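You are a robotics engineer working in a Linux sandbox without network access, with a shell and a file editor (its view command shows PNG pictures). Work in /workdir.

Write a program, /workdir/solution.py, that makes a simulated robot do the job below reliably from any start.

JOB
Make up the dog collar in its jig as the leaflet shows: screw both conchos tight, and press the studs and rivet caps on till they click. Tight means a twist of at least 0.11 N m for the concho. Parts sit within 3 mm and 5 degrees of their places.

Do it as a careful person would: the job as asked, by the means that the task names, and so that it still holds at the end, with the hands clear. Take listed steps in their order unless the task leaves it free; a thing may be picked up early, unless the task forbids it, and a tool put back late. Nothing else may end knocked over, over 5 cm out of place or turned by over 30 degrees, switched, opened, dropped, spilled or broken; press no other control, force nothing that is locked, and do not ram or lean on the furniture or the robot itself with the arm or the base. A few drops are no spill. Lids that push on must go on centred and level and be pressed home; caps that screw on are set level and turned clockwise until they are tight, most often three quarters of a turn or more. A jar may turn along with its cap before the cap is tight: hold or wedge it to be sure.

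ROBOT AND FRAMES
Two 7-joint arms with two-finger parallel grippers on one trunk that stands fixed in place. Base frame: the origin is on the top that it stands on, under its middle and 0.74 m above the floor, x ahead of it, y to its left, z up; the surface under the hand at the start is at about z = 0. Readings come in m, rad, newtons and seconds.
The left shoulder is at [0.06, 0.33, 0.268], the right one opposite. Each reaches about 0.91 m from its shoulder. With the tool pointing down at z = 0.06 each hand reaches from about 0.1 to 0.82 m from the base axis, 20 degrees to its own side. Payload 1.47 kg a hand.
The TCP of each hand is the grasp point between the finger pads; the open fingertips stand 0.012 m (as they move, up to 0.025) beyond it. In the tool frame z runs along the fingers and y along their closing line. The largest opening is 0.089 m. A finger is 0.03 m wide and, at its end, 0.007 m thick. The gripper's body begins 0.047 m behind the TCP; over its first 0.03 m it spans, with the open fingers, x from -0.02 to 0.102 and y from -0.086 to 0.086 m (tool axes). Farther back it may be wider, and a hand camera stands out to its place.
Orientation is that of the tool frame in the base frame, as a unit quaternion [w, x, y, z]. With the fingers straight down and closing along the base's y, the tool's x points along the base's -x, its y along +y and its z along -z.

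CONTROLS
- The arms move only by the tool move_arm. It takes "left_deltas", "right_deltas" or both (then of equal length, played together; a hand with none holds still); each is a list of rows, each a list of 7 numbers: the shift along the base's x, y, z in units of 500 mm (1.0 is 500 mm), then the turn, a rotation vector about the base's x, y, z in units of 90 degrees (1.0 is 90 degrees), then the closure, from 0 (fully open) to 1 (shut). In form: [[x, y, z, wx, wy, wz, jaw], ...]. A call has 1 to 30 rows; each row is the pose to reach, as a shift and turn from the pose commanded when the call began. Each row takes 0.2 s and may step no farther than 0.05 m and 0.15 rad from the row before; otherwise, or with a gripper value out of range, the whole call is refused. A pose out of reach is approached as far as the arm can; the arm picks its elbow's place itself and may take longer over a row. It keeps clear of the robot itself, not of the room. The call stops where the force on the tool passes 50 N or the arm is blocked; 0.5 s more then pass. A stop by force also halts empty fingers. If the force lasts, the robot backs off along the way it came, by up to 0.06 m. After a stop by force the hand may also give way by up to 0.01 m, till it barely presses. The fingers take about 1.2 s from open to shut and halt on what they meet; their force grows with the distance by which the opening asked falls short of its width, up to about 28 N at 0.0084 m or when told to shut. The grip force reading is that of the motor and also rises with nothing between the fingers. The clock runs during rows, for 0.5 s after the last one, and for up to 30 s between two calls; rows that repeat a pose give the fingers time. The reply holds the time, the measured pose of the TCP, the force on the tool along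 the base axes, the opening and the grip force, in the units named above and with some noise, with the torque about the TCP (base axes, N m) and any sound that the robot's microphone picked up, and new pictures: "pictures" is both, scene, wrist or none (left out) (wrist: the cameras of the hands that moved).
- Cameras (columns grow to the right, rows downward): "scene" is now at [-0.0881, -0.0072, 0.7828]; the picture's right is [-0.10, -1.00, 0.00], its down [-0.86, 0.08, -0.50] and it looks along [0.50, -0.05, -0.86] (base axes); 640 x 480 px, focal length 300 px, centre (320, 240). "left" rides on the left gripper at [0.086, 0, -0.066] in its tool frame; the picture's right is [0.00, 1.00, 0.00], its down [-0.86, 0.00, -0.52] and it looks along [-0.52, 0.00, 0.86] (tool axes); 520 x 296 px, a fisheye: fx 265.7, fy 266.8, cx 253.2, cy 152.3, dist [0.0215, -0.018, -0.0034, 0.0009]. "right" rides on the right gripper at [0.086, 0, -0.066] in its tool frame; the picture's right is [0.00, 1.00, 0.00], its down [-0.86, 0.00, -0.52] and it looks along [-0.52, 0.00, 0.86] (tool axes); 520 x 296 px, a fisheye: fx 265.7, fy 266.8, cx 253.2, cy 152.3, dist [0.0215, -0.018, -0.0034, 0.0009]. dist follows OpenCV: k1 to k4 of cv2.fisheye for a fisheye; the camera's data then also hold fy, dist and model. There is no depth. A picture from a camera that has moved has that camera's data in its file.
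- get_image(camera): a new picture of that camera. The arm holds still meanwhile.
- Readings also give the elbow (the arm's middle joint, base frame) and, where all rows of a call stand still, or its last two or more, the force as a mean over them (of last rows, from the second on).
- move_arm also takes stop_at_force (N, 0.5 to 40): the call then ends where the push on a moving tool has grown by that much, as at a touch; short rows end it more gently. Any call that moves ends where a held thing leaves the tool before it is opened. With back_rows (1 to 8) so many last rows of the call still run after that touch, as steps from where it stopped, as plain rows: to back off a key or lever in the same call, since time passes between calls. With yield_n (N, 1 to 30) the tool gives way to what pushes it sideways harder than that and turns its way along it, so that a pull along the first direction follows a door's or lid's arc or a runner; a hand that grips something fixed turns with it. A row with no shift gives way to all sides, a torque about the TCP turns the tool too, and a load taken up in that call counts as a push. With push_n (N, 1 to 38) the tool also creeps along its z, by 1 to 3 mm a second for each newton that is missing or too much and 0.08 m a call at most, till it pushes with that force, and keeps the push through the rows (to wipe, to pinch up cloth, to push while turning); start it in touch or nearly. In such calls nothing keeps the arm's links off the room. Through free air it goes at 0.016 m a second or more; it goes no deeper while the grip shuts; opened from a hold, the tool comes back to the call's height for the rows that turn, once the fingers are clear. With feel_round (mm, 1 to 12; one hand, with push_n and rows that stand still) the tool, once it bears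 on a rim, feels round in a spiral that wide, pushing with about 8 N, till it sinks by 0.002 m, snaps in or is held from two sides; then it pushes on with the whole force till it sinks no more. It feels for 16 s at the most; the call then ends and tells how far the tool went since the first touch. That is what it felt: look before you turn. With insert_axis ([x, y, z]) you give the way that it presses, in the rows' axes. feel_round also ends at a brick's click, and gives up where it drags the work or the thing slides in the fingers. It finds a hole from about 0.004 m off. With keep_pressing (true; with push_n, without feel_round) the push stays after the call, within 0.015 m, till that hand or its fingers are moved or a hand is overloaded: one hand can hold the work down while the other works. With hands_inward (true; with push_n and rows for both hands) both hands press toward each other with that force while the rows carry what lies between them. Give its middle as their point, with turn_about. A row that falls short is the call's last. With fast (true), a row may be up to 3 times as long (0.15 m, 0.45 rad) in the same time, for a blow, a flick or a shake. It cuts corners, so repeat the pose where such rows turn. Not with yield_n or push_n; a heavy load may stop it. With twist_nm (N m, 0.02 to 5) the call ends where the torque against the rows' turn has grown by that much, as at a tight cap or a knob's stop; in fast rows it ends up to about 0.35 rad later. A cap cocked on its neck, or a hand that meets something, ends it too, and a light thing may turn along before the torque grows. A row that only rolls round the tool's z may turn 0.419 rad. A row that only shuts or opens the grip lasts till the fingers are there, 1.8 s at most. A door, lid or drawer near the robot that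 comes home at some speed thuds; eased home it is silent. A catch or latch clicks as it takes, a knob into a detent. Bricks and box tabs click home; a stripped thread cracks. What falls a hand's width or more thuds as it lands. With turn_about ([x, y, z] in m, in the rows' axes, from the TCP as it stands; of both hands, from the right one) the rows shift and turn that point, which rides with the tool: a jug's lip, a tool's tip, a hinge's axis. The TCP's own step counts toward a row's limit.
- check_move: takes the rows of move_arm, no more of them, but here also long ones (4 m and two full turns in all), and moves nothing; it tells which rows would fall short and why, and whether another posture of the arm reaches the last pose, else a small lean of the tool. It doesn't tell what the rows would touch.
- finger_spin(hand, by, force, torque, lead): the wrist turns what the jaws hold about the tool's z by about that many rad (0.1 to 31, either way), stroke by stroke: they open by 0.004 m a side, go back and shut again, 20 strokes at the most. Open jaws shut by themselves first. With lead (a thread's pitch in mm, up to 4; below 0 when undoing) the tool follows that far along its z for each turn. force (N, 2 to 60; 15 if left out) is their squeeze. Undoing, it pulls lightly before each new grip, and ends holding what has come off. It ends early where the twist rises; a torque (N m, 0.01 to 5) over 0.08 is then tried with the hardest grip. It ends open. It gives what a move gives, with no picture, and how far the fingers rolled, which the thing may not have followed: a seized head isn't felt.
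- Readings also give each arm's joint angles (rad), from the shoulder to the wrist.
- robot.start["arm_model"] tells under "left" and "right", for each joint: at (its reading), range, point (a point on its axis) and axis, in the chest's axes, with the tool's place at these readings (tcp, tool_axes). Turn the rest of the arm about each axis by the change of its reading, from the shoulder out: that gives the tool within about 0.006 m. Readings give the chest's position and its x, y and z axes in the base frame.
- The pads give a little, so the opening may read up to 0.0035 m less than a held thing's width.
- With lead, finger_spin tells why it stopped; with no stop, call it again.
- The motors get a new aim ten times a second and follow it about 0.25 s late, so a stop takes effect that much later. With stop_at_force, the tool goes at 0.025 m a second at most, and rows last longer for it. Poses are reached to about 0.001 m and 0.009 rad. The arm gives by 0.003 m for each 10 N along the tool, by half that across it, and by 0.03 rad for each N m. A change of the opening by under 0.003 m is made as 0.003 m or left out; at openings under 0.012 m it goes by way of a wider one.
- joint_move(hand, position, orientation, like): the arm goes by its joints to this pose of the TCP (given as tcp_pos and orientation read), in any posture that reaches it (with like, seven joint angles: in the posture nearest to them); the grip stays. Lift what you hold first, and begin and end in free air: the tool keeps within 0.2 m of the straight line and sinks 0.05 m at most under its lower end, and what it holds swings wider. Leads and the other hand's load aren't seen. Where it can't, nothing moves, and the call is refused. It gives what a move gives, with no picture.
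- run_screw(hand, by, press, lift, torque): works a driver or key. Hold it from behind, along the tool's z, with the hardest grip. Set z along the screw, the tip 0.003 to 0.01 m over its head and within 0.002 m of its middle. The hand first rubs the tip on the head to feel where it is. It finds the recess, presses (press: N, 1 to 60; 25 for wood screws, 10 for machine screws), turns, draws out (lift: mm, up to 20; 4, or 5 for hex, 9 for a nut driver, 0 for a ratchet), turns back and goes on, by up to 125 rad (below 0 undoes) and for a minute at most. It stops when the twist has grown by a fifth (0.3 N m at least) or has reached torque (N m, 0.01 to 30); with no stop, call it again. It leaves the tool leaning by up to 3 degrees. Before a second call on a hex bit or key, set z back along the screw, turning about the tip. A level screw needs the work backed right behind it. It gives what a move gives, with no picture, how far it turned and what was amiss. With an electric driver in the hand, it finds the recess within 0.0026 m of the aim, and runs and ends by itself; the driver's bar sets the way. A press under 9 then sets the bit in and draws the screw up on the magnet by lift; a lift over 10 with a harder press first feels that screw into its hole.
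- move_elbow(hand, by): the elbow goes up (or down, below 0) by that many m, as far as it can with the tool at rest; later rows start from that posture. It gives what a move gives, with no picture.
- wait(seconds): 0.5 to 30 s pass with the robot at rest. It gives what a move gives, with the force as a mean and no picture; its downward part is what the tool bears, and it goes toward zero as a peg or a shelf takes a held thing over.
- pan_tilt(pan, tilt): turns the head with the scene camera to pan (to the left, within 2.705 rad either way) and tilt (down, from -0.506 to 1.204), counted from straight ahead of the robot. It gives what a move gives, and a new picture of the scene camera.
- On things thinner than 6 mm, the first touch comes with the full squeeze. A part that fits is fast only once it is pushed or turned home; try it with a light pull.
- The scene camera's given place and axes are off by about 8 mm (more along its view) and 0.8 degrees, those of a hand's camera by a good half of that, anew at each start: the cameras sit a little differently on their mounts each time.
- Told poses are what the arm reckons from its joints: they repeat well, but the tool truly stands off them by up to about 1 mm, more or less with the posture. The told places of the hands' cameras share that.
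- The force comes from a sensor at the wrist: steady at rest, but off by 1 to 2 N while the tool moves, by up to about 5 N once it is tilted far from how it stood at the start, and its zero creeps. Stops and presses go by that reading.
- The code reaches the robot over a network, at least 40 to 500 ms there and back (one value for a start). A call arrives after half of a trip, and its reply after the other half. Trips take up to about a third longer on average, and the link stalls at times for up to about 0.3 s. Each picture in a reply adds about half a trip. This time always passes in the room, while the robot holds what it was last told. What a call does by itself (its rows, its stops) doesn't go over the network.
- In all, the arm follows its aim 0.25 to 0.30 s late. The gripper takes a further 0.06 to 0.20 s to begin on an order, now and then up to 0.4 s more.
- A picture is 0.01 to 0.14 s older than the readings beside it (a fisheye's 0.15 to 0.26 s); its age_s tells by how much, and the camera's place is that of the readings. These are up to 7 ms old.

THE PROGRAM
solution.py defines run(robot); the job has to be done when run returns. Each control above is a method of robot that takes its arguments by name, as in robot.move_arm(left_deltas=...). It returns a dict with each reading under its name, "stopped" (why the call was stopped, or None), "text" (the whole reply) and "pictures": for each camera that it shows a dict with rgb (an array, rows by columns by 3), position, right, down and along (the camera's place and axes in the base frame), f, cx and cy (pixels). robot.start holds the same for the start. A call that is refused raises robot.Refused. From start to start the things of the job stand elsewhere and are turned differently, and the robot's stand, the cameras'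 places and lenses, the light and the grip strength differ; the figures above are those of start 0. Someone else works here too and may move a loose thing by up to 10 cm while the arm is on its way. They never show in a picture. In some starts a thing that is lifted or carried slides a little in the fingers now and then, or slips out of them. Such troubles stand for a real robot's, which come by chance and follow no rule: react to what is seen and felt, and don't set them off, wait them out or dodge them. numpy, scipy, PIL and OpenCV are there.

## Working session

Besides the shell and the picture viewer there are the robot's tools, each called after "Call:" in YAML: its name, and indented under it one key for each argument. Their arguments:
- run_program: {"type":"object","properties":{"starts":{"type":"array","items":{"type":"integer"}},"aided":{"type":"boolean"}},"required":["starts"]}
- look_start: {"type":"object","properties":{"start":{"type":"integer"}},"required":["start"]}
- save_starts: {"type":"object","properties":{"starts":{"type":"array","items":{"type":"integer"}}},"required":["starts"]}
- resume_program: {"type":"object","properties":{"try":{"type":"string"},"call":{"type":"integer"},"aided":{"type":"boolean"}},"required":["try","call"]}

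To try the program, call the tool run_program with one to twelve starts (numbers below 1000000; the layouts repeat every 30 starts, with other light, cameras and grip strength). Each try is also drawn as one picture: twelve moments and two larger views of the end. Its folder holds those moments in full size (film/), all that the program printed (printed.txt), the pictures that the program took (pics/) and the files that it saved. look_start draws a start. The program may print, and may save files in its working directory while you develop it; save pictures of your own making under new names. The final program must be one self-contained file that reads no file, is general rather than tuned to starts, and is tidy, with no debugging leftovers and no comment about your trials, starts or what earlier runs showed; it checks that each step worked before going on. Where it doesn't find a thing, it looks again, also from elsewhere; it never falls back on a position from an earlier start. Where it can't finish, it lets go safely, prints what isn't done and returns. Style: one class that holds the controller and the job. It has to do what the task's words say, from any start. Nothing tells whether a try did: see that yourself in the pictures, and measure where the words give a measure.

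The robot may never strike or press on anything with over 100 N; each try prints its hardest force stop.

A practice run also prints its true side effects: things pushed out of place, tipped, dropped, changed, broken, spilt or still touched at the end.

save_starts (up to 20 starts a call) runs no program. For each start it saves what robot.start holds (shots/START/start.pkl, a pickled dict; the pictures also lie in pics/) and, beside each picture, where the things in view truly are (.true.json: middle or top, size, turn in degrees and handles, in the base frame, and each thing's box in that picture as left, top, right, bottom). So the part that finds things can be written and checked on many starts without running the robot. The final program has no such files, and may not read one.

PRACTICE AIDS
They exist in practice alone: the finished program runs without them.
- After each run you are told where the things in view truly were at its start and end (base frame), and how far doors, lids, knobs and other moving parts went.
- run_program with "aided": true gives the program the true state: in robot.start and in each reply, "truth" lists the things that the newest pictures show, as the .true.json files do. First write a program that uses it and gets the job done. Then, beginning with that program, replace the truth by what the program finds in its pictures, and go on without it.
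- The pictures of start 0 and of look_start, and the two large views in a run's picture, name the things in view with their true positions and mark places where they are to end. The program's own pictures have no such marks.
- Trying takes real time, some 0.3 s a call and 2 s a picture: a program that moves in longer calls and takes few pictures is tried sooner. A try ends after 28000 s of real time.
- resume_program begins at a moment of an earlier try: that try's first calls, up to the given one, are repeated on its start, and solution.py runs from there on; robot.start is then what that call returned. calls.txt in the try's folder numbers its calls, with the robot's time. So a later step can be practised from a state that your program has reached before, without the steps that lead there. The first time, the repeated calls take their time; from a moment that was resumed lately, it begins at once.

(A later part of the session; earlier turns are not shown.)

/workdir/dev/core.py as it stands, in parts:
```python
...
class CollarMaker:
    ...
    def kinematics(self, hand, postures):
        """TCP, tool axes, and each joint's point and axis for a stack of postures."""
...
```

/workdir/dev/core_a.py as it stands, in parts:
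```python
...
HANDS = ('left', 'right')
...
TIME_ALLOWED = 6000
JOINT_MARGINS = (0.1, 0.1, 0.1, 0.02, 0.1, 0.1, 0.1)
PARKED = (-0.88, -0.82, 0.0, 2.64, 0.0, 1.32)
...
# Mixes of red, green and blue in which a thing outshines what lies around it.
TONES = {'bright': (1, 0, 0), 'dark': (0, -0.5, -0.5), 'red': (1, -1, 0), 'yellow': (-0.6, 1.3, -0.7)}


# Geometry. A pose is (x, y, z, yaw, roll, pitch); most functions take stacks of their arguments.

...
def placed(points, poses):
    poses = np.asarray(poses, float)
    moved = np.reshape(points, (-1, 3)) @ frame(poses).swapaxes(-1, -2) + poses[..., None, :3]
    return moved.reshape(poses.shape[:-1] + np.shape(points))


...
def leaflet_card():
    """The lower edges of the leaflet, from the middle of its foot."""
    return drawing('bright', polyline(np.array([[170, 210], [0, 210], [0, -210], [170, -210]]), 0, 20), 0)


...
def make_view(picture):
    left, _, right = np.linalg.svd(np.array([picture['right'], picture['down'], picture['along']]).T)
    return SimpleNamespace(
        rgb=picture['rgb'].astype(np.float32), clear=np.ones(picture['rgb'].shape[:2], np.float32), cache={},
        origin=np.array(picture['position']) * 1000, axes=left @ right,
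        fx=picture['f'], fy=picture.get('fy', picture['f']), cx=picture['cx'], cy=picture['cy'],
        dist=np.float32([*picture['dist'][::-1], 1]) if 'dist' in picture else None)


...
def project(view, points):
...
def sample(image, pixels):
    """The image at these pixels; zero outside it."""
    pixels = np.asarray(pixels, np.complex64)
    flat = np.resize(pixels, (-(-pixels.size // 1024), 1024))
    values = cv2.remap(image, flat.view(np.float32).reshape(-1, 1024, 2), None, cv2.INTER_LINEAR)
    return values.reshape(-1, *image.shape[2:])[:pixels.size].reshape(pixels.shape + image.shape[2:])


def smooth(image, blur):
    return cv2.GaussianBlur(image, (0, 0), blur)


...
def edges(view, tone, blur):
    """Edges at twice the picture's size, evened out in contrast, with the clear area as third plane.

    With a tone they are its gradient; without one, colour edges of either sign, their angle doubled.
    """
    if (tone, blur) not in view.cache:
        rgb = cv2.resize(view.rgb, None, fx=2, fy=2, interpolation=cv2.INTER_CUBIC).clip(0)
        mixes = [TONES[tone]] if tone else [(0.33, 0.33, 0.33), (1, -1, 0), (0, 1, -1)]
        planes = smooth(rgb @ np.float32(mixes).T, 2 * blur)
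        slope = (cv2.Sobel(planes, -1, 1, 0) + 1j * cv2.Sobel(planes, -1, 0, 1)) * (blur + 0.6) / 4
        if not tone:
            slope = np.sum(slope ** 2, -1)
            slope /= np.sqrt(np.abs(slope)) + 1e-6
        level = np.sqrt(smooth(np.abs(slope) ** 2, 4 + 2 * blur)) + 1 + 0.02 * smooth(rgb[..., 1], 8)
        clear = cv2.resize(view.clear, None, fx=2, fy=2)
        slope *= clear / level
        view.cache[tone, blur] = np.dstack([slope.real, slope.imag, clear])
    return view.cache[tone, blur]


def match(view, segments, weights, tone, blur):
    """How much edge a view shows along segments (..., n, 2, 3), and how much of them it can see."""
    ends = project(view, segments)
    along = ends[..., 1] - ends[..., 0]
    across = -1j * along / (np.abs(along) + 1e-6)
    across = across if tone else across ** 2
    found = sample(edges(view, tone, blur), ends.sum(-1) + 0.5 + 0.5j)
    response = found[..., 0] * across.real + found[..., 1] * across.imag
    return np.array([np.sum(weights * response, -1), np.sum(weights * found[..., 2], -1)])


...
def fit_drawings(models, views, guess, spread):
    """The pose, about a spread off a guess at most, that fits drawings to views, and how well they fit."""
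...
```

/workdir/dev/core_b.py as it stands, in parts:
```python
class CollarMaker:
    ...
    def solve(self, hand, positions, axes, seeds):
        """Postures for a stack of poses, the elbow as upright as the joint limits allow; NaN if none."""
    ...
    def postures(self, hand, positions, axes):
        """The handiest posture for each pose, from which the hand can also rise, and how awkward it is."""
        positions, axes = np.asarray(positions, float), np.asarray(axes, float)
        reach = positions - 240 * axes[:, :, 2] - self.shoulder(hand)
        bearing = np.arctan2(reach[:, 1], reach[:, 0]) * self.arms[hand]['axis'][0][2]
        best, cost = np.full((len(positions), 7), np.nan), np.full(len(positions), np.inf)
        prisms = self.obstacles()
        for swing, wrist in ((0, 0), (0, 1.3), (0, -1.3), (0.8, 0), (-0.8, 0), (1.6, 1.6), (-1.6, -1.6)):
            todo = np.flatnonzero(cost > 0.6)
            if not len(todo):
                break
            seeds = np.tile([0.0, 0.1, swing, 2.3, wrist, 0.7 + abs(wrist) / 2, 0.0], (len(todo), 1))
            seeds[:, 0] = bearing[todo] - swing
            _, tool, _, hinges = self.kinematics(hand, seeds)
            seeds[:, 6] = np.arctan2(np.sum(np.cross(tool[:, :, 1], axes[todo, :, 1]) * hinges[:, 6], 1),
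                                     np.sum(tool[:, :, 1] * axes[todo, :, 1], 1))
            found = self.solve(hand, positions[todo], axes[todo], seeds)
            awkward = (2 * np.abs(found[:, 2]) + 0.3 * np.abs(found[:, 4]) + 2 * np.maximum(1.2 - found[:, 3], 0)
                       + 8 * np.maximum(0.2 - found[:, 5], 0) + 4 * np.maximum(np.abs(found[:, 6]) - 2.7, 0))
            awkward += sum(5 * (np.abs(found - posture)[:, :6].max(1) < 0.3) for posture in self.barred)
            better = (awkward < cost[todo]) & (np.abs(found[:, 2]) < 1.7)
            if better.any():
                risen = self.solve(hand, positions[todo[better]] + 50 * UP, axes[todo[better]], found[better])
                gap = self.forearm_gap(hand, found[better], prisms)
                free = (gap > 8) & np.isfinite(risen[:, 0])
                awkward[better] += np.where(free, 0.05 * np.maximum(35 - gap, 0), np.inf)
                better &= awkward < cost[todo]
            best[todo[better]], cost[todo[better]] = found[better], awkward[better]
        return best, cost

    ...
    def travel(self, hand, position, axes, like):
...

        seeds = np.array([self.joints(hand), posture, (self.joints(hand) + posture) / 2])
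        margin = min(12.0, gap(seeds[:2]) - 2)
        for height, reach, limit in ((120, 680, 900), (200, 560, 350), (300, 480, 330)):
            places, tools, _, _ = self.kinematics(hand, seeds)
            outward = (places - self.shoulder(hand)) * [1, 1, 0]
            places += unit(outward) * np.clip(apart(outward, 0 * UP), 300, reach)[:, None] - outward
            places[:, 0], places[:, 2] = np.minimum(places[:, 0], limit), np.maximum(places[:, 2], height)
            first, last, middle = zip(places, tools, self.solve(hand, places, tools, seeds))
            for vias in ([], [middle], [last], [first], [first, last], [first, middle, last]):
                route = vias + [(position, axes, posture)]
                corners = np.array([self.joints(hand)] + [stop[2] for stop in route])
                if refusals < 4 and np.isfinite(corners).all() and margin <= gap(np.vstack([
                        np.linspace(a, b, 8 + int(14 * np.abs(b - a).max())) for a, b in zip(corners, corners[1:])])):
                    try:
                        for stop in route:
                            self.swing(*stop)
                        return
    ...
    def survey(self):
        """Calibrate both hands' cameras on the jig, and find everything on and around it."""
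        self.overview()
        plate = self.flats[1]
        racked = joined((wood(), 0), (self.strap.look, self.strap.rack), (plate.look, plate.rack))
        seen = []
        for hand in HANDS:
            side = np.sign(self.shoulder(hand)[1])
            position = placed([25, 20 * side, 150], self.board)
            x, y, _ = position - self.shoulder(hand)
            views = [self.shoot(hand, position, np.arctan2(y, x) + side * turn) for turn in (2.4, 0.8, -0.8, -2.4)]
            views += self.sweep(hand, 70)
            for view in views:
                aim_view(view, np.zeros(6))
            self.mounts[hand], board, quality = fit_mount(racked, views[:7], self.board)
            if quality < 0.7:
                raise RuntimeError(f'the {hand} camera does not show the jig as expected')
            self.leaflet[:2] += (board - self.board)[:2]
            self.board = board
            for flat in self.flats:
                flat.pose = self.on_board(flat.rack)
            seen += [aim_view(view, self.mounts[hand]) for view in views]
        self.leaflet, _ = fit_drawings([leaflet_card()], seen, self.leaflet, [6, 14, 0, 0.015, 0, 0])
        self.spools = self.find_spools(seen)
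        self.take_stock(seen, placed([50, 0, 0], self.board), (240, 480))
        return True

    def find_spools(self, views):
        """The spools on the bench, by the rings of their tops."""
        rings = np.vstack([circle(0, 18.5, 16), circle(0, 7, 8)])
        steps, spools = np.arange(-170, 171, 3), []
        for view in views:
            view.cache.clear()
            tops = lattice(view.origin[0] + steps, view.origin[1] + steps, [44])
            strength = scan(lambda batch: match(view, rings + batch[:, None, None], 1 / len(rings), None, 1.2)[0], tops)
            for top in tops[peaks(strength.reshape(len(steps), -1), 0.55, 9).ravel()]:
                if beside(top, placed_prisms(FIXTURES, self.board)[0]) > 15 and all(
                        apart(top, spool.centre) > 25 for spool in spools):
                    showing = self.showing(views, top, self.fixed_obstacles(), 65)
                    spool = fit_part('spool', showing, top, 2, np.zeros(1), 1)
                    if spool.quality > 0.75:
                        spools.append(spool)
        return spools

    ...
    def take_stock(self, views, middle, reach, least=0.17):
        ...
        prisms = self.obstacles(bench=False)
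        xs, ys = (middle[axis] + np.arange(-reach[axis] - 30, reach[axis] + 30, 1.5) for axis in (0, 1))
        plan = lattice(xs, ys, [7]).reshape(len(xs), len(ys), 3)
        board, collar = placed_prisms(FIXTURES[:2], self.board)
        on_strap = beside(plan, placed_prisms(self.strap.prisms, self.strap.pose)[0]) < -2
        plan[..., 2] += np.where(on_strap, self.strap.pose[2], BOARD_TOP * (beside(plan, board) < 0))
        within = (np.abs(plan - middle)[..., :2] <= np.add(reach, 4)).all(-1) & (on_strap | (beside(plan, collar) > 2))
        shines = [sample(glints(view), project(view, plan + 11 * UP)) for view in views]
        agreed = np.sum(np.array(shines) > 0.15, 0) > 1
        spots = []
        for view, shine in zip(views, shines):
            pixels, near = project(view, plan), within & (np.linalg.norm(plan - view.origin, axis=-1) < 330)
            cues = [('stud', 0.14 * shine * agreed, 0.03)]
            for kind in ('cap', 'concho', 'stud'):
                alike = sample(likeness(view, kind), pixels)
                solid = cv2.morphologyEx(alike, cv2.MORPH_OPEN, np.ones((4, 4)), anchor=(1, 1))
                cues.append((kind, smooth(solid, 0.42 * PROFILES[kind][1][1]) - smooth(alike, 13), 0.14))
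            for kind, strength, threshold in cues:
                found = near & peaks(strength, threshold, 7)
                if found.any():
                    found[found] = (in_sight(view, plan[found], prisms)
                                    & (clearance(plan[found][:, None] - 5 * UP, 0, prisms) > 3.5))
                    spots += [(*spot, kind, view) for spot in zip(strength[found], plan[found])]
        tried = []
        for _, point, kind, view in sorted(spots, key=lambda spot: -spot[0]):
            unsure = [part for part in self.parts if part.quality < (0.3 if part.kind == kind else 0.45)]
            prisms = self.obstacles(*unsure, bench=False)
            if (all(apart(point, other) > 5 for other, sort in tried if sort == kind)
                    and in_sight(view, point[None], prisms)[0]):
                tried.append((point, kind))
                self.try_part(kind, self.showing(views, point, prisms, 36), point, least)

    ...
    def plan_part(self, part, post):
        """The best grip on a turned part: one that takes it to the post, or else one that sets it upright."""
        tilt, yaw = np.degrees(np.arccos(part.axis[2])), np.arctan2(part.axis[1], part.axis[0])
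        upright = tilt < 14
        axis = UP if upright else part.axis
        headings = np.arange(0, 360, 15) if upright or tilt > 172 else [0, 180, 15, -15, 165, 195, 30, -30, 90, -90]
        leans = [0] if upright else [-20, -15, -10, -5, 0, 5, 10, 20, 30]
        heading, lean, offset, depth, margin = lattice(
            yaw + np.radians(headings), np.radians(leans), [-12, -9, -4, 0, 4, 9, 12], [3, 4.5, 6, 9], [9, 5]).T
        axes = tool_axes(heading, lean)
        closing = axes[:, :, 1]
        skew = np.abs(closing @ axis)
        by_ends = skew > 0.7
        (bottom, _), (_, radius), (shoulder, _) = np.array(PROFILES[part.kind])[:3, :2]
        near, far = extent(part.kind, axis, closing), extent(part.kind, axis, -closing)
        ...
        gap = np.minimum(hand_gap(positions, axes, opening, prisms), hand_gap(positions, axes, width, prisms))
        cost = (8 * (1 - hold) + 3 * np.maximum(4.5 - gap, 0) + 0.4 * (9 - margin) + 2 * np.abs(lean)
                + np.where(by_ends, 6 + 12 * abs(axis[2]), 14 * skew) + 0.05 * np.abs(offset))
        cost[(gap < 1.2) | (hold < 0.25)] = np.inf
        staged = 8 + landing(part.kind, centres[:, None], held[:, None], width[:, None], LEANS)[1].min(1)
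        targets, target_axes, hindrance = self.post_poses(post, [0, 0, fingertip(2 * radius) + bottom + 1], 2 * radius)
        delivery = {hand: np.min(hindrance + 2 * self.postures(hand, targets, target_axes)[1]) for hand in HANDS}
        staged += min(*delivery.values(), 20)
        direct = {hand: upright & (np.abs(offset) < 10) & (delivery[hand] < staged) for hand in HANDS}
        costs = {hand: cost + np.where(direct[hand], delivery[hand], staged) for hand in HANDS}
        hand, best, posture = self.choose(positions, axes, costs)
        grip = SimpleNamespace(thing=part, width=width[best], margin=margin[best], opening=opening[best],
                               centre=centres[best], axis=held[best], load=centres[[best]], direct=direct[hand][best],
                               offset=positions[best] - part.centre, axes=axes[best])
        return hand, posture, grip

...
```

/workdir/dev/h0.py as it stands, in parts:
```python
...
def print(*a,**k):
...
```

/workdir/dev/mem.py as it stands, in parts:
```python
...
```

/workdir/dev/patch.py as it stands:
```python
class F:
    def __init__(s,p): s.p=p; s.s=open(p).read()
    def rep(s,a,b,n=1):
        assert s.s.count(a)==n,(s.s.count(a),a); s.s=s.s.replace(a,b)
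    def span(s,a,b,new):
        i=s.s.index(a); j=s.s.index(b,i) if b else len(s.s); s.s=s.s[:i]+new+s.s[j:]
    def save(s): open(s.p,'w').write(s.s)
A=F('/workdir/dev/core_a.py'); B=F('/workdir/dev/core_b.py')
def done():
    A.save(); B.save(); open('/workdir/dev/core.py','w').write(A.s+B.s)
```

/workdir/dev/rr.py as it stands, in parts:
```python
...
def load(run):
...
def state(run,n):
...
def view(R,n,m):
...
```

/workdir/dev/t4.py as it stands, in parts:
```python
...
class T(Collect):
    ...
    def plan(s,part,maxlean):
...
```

```bash
cd /workdir/dev; ./py - <<'E'
from rr import *
from core import *
np.set_printoptions(precision=2,suppress=True,linewidth=200)
run='020_start122'; R=load(run); m=state(run,200)
print(R[177][2]['text'].split('\n')[0][:400])
for l in R[177][2]['text'].split('\n'):
    if 'reach' in l: print(l)
for a,b in [(170,178),(186,191),(276,330),(346,385),(470,474)]:
    for n in range(a,b):
        name,kw,o=R[n]
        if name=='joint_move':
            h=kw['hand']; q=np.array(kw['like']); tcp,T,pts,_=m.kinematics(h,q[None])
            print(n,h[0],tcp[0].round(),q,'hd',int(np.degrees(np.arctan2(T[0,1,0],T[0,0,0]))),'wrist',pts[0,5].round(),'REFUSED'*('refused' in o))
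    print()
print(R[177][2]['right_joint angles'],R[176][2]['right_joint angles'],R[176][2]['right_tcp_pos'])
E
./lg 020_start122 1 400 150 | grep -A22 "^== 279" | cut -c1-150
```

```text
time: 435.8
right hand out of reach, approached as far as the arm can: row 1 (row 1: the arm would meet the robot's body; short by 0.014 m and 0.0 rad)
170 r [ 325. -393.   87.] [-0.23 -0.43 -0.    2.91  0.    0.66  2.38] hd -150 wrist [ 252. -376.  334.] 
172 r [ 330. -400.  300.] [-0.26 -0.7  -0.    2.43  0.    1.4   2.36] hd -150 wrist [ 256. -381.  547.] 
173 r [ 330. -387.  300.] [ 1.64  1.17 -2.42  2.37  0.67  1.77 -0.51] hd -28 wrist [ 290. -322.  547.] 
174 r [ 278. -372.   83.] [ 1.73  1.96 -1.86  2.93  1.37  2.01 -0.69] hd -28 wrist [ 249. -301.  330.] 

186 r [ 325. -393.   87.] [-0.24 -0.43 -0.    2.91  0.    0.66  2.38] hd -150 wrist [ 251. -376.  334.] 
188 r [ 330. -400.  300.] [-0.26 -0.7   0.    2.43  0.    1.41  2.36] hd -150 wrist [ 256. -381.  547.] 
189 r [ 330. -386.  300.] [ 1.42  1.35 -2.41  2.34  0.78  1.95 -0.34] hd -47 wrist [ 301. -316.  547.] 
190 r [ 273. -371.   83.] [ 1.76  1.96 -1.86  2.95  1.36  2.01 -0.35] hd -47 wrist [ 244. -300.  330.] REFUSED

277 r [ 330. -409.  300.] [-0.29 -0.69  0.    2.43 -0.    1.4   2.33] hd -149 wrist [ 257. -388.  547.] 
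278 r [ 330. -380.  300.] [-2.03  1.17  2.42  2.37 -0.67  1.77  0.47] hd 8 wrist [ 268. -424.  547.] 
279 r [ 279. -367.   83.] [-2.09  1.96  1.86  2.93 -1.37  2.01  0.68] hd 8 wrist [ 227. -423.  330.] REFUSED
280 r [ 350. -272.  200.] [ 0.21  0.13 -0.    2.03 -0.01  1.78 -0.66] hd 59 wrist [ 470. -244.  427.] 
281 r [ 331. -363.   87.] [-0.12 -0.43  0.    2.91  0.    0.66 -1.17] hd 59 wrist [ 255. -354.  334.] 
283 r [ 331. -373.   87.] [-0.16 -0.43  0.    2.91  0.    0.66  0.89] hd -60 wrist [ 256. -361.  334.] 
285 r [ 325. -394.   87.] [-0.24 -0.43 -0.    2.91  0.    0.66  2.38] hd -150 wrist [ 251. -376.  334.] 
287 r [ 219. -522.  250.] [-0.88 -0.82 -0.    2.64 -0.    1.32  2.36] hd 174 wrist [ 170. -463.  497.] 
288 l [ 267. -359.   83.] [ 1.07  1.35  0.98  0.48 -0.95  1.51 -2.95] hd 106 wrist [ 259. -284.  330.] 
295 l [ 198. -130.  300.] [-0.2   0.23  1.6   1.82 -0.24  1.34 -2.95] hd 106 wrist [191. -55. 547.] REFUSED
296 l [ 198. -130.  300.] [-0.2   0.23  1.6   1.82 -0.24  1.34 -2.95] hd 106 wrist [191. -55. 547.] REFUSED
298 l [ 198. -130.  300.] [-0.2   0.24  1.61  1.82 -0.24  1.34 -2.95] hd 106 wrist [191. -55. 547.] REFUSED
299 l [ 198. -130.  300.] [-0.2   0.24  1.61  1.82 -0.24  1.34 -2.95] hd 106 wrist [191. -55. 547.] REFUSED
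300 l [ 198. -130.  300.] [-0.2   0.24  1.61  1.82 -0.24  1.34 -2.95] hd 106 wrist [191. -55. 547.] REFUSED
301 l [ 198. -130.  300.] [-0.2   0.24  1.61  1.82 -0.24  1.34 -2.95] hd 106 wrist [191. -55. 547.] REFUSED
302 l [ 198. -130.  300.] [-0.2   0.24  1.61  1.82 -0.24  1.34 -2.95] hd 106 wrist [191. -55. 547.] REFUSED
303 l [356.  -8.  73.] [ 0.34  0.21  0.51  2.31 -0.17  0.66 -2.95] hd 134 wrist [313.  55. 320.] REFUSED
304 l [ 298. -284.  140.] [ 0.71  0.79  0.72  1.35 -0.53  1.1  -2.95] hd 106 wrist [ 289. -187.  380.] 
305 l [356.  -8.  73.] [ 0.34  0.21  0.51  2.31 -0.17  0.66 -2.95] hd 134 wrist [313.  55. 320.] 
311 l [219. 522. 250.] [-0.88 -0.82 -0.    2.64 -0.    1.32 -2.4 ] hd -87 wrist [170. 463. 497.] 
312 r [389. -71.  88.] [0.67 0.06 0.   2.42 0.   0.66 2.76] hd -120 wrist [ 329. -118.  335.] 
314 r [389. -71.  88.] [ 0.67  0.06 -0.    2.42  0.    0.66 -0.38] hd 59 wrist [ 329. -118.  335.] 
316 r [389. -71.  88.] [ 0.67  0.06 -0.    2.42  0.    0.66 -0.38] hd 59 wrist [ 329. -118.  335.] 
318 r [363. -15.  84.] [ 0.26  0.15  0.55  2.35 -0.12  0.67 -2.95] hd -139 wrist [315. -75. 330.] 
325 r [330. -15. 300.] [ 1.03 -0.22 -0.16  2.06 -0.03  1.3  -2.95] hd -139 wrist [283. -74. 547.] 
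326 r [245. -94. 300.] [-1.    1.04  2.38  2.33 -0.64  1.67  0.04] hd 90 wrist [ 248. -170.  547.] REFUSED
327 r [330. -15. 300.] [ 1.03 -0.22 -0.16  2.06 -0.03  1.3  -2.95] hd -139 wrist [283. -74. 547.] 
328 r [147. -43. 300.] [ 1.09  0.   -0.    1.88  0.21  1.99 -1.91] hd 164 wrist [245.  27. 528.] 
329 r [245. -94. 300.] [-1.    1.04  2.38  2.33 -0.64  1.67  0.04] hd 90 wrist [ 248. -170.  547.] REFUSED

350 r [267. -95.  74.] [ 0.85 -0.22 -0.    2.79  0.    0.58  1.11] hd -15 wrist [ 217. -152.  320.] 
356 r [303. -94.  88.] [ 0.77 -0.19 -0.    2.7   0.    0.63  0.77] hd 0 wrist [ 248. -147.  335.] 
358 r [212. -69.  88.] [ 1.04 -0.31 -0.    2.81  0.    0.64  0.52] hd 29 wrist [ 174. -134.  335.] 
360 r [218. -59.  88.] [ 1.04 -0.27 -0.    2.78  0.    0.64  2.61] hd -90 wrist [ 179. -125.  335.] 
362 r [ 219. -522.  250.] [-0.88 -0.82  0.    2.64  0.    1.32  2.4 ] hd 172 wrist [ 170. -463.  497.] 
363 l [267. -95.  84.] [ 0.58  0.26  0.55  2.21 -0.21  0.72 -2.95] hd 118 wrist [244. -22. 331.] 
370 l [ 210. -139.   76.] [ 0.63  0.37  0.65  2.13 -0.33  0.74 -2.95] hd 105 wrist [204. -63. 323.] 

472 l [369.   2.  71.] [ 1.16  0.9   0.    1.44 -0.64  1.84  2.66] hd 74 wrist [ 283. -186.  226.] REFUSED
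473 l [327.  65. 120.] [ 0.96  0.22 -0.    2.1  -0.31  1.33  0.89] hd -10 wrist [299. -13. 365.] 

[1.81, 1.864, -1.766, 2.957, 1.431, 1.894, -0.641] [1.791, 1.866, -1.81, 2.95, 1.393, 1.904, -0.653] [0.2776, -0.372, 0.0736]
== 279 t=822 cpu=172 fasten concho on post 8
 examined 286 <concho [269.6 -368.1 19. ] tilt 0 az -103 q 0.76 d 0.33> TRUE concho [270. -368. 19.] tilt 0 yaw -93.0 err [-0.4 -0.1 0. ]
 closed 293 left aim [267.4 -359.7 38.3] at [267.4 -359.4 38.5] x [-0.29, 0.96, 0.0] width 24.8 for 25.0
 holds [-9.3 0. 19.5] [0.0, 0.0, -1.0] direct True margin 9.0
 REFUSED 295 joint_move it found no way there; nothing moved
 REFUSED 296 joint_move it found no way there; nothing moved
!! SETBACK 296 fasten put_on travel no clear route for the left arm
 REFUSED 298 joint_move it found no way there; nothing moved
 REFUSED 299 joint_move it found no way there; nothing moved
 REFUSED 300 joint_move it found no way there; nothing moved
 REFUSED 301 joint_move it found no way there; nothing moved
 REFUSED 302 joint_move it found no way there; nothing moved
 REFUSED 303 joint_move it found no way there; nothing moved
 let go 308 at [356.3 -8.7 38.7] lean -0 <concho [362.9 -15.3 20. ] tilt 0 az 131 q 0.76 d 0.33> F [0.7, -0.5, 0.2]
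== 310 t=900 cpu=186 fasten concho on post 8
 examined 317 <concho [362.6 -15.3 19.4] tilt 2 az -64 q 0.87 d 0.37> TRUE concho [363. -15. 19.] tilt 0 yaw -65.0 err [-0.4 -0.3 0.4]
 closed 323 right aim [362.5 -15.2 38.7] at [362.8 -15.6 38.1] x [-0.76, -0.65, 0.0] width 24.8 for 25.0
 holds [0. 0. 18.7] [0.0, 0.0, -1.0] direct True margin 9.0
 REFUSED 326 joint_move it found no way there; nothing moved
 REFUSED 329 joint_move it found no way there; nothing moved
!! SETBACK 329 fasten put_on travel no clear route for the right arm
 let go 333 at [267. -95.1 38.4] lean -0 <concho [267.1 -95.1 20. ] tilt 0 az -180 q 0.87 d 0.37> F [0.1, -0.2, -0.5]
== 335 t=966 cpu=194 fasten concho on post 8
```

```bash
cd /workdir/dev; cat > p6.py <<'E'
from patch import *
A.rep("rgb=picture['rgb'].astype(np.float32), clear","rgb=np.ascontiguousarray(picture['rgb']), clear")
A.rep("return cv2.GaussianBlur(image, (0, 0), blur)","return cv2.GaussianBlur(np.asarray(image, np.float32), (0, 0), blur)")
A.rep("rgb = cv2.resize(view.rgb, None, fx=2, fy=2, interpolation=cv2.INTER_CUBIC).clip(0)","rgb = cv2.resize(np.float32(view.rgb), None, fx=2, fy=2, interpolation=cv2.INTER_CUBIC).clip(0)")
A.rep("view.cache[tone, blur] = np.dstack([slope.real, slope.imag, clear])","view.cache[tone, blur] = np.int16(np.dstack([slope.real, slope.imag, clear]) * EDGE_UNIT)")
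A.rep("found = sample(edges(view, tone, blur), ends.sum(-1) + 0.5 + 0.5j)","found = sample(edges(view, tone, blur), ends.sum(-1) + 0.5 + 0.5j) / np.float32(EDGE_UNIT)")
A.rep("'yellow': (-0.6, 1.3, -0.7)}\n","'yellow': (-0.6, 1.3, -0.7)}\n# Edge strengths are kept as whole multiples of one in this many, to save memory.\nEDGE_UNIT = 2000\n")
A.rep("JOINT_MARGINS =","ELBOW_SWING = 1.2\nJOINT_MARGINS =")
B.rep("((0, 0), (0, 1.3), (0, -1.3), (0.8, 0), (-0.8, 0), (1.6, 1.6), (-1.6, -1.6))","((0, 0), (0, 1.3), (0, -1.3), (0.8, 0), (-0.8, 0))")
B.rep("(np.abs(found[:, 2]) < 1.7)","(np.abs(found[:, 2]) < ELBOW_SWING)")
B.rep('''            first, last, middle = zip(places, tools, self.solve(hand, places, tools, seeds))
''','''            raised = self.solve(hand, places, tools, seeds)
            raised[np.abs(raised[:, 2]) > ELBOW_SWING] = np.nan
            first, last, middle = zip(places, tools, raised)
''')
B.rep("leans = [0] if upright else","leans = [0, -12, 12] if upright else")
B.rep("direct = {hand: upright & (np.abs(offset) < 10) & (delivery[hand] < staged) for hand in HANDS}","direct = {hand: upright & (lean == 0) & (np.abs(offset) < 10) & (delivery[hand] < staged) for hand in HANDS}")
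B.rep('''        self.leaflet, _ = fit_drawings([leaflet_card()], seen, self.leaflet, [6, 14, 0, 0.015, 0, 0])
''','''        rim = placed(leaflet_card().rim[:, 0], self.leaflet)
        seen.sort(key=lambda view: -sample(view.clear, project(view, rim)).sum())
        self.leaflet, _ = fit_drawings([leaflet_card()], seen[:7], self.leaflet, [6, 14, 0, 0.015, 0, 0])
''')
B.rep('''            view.cache.clear()
            tops = lattice''','''            tops = lattice''')
B.rep('''None, 1.2)[0], tops)
''','''None, 1.2)[0], tops)
            view.cache.clear()
''')
B.rep('''                    spots += [(*spot, kind, view) for spot in zip(strength[found], plan[found])]
''','''                    spots += [(*spot, kind, view) for spot in zip(strength[found], plan[found])]
            view.cache.clear()
''')
B.rep("agreed = np.sum(np.array(shines) > 0.15, 0) > 1","agreed = sum(shine > 0.15 for shine in shines) > 1")
done()
E
./py p6.py; ./py mem.py 020_start125 0 135 2>&1 | grep -E "MEM|imports|DIVERG|leaflet|<" | cut -c1-110| head -36; grep -A14 "^ board" ../runs/020_start125/log.txt | cut -c1-110
```

```text
imports (78, 36, 78)
MEM overview (102, 54, 128) 2s
MEM sweep (111, 63, 111) 0s
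MEM fit_mount (209, 158, 209) 6s
MEM sweep (124, 73, 124) 0s
MEM fit_mount (216, 165, 216) 6s
MEM fit_drawings (207, 157, 207) 0s
MEM find_spools (142, 91, 239) 3s
MEM take_stock (206, 154, 206) 61s
 board [329.9  -5.1   0. ] [-0.  0.  0.] leaflet [513.5 -14.8   0. ] [ -1.2   0.  -59. ] mounts [ 1.9 -4.2  5.
   <stud [425.  311.2  18.8] tilt 91 az 59 q 0.45 d 0.13>
   <stud [469.2 225.6   8.4] tilt 79 az -106 q 0.44 d 0.10>
   <stud [ 463.8 -211.8    6.8] tilt 90 az -72 q 0.30 d 0.29>
   <cap [473.8 -87.7   6. ] tilt 0 az 59 q 0.53 d 0.72>
   <stud [ 381.8 -358.9    7.7] tilt 84 az 93 q 0.38 d 0.63>
   <cap [344.  253.3  18. ] tilt 0 az -140 q 0.58 d 0.71>
   <concho [ 405.  -257.8   19.2] tilt 1 az 167 q 0.74 d 0.46>
   <concho [471.5  65.5   7.3] tilt 1 az -141 q 0.73 d 0.44>
   <stud [ 337.9 -351.4    6.9] tilt 90 az -98 q 0.32 d 0.36>
   <stud [370.4 222.4  19.9] tilt 82 az -72 q 0.53 d 0.61>
   <spool [ 229.7 -429.9   22.1] tilt 0 az 1 q 1.44 d 0.00>
   <spool [ 299.6 -429.9   22.1] tilt 0 az 59 q 1.31 d 0.00>
   <spool [ 369.9 -429.9   22.2] tilt 1 az -154 q 1.16 d 0.00>
MEM plan_flat (206, 154, 206) 0s
MEM fit_drawings (206, 154, 206) 0s
MEM fit_drawings (206, 154, 206) 0s
MEM fit_drawings (206, 154, 206) 0s
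 felt 59 True calls 2 aim [260.2   8.   43.2] at [260.4   8.1  43.2] entered<44.7 grip [ 0.5  0.  19.7]
MEM fit_drawings (206, 154, 206) 0s
MEM fit_drawings (206, 154, 206) 0s
MEM plan_flat (206, 154, 206) 0s
MEM fit_drawings (206, 154, 206) 0s
MEM fit_drawings (206, 154, 206) 0s
MEM fit_drawings (206, 154, 206) 0s
 felt 78 True calls 2 aim [260.    6.7  39.1] at [259.7   7.1  39.4] entered<40.6 grip [ 0.1 -0.  13.6]
MEM fit_drawings (206, 154, 206) 0s
 board [329.9  -5.1   0. ] [-0.  0.  0.] leaflet [513.5 -14.4   0. ] [ -1.3   0.  -59. ] mounts [ 2.  -4.2  5.
   <stud [425.  311.2  18.8] tilt 91 az 59 q 0.45 d 0.15>
   <stud [469.2 225.6   8.4] tilt 79 az -106 q 0.44 d 0.09>
   <stud [ 463.8 -211.8    6.8] tilt 90 az -72 q 0.30 d 0.27>
   <cap [473.8 -87.7   6. ] tilt 0 az 40 q 0.54 d 0.72>
   <stud [ 381.8 -358.9    7.7] tilt 84 az 93 q 0.38 d 0.38>
   <cap [344.  253.3  18. ] tilt 0 az -171 q 0.58 d 0.71>
   <concho [ 405.  -257.8   19.2] tilt 1 az 167 q 0.74 d 0.46>
   <concho [471.5  65.6   7.3] tilt 1 az -140 q 0.73 d 0.44>
   <stud [ 337.9 -351.4    6.9] tilt 90 az -98 q 0.32 d 0.36>
   <stud [370.5 221.8  20.4] tilt 79 az -72 q 0.54 d 0.18>
   <spool [ 229.7 -429.9   22.1] tilt 0 az -9 q 1.44 d 0.00>
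   <spool [ 299.6 -429.9   22.1] tilt 0 az 55 q 1.31 d 0.00>
   <spool [ 369.9 -429.9   22.2] tilt 1 az -154 q 1.16 d 0.00>
== 46 t=104 cpu=120 lay strap
```

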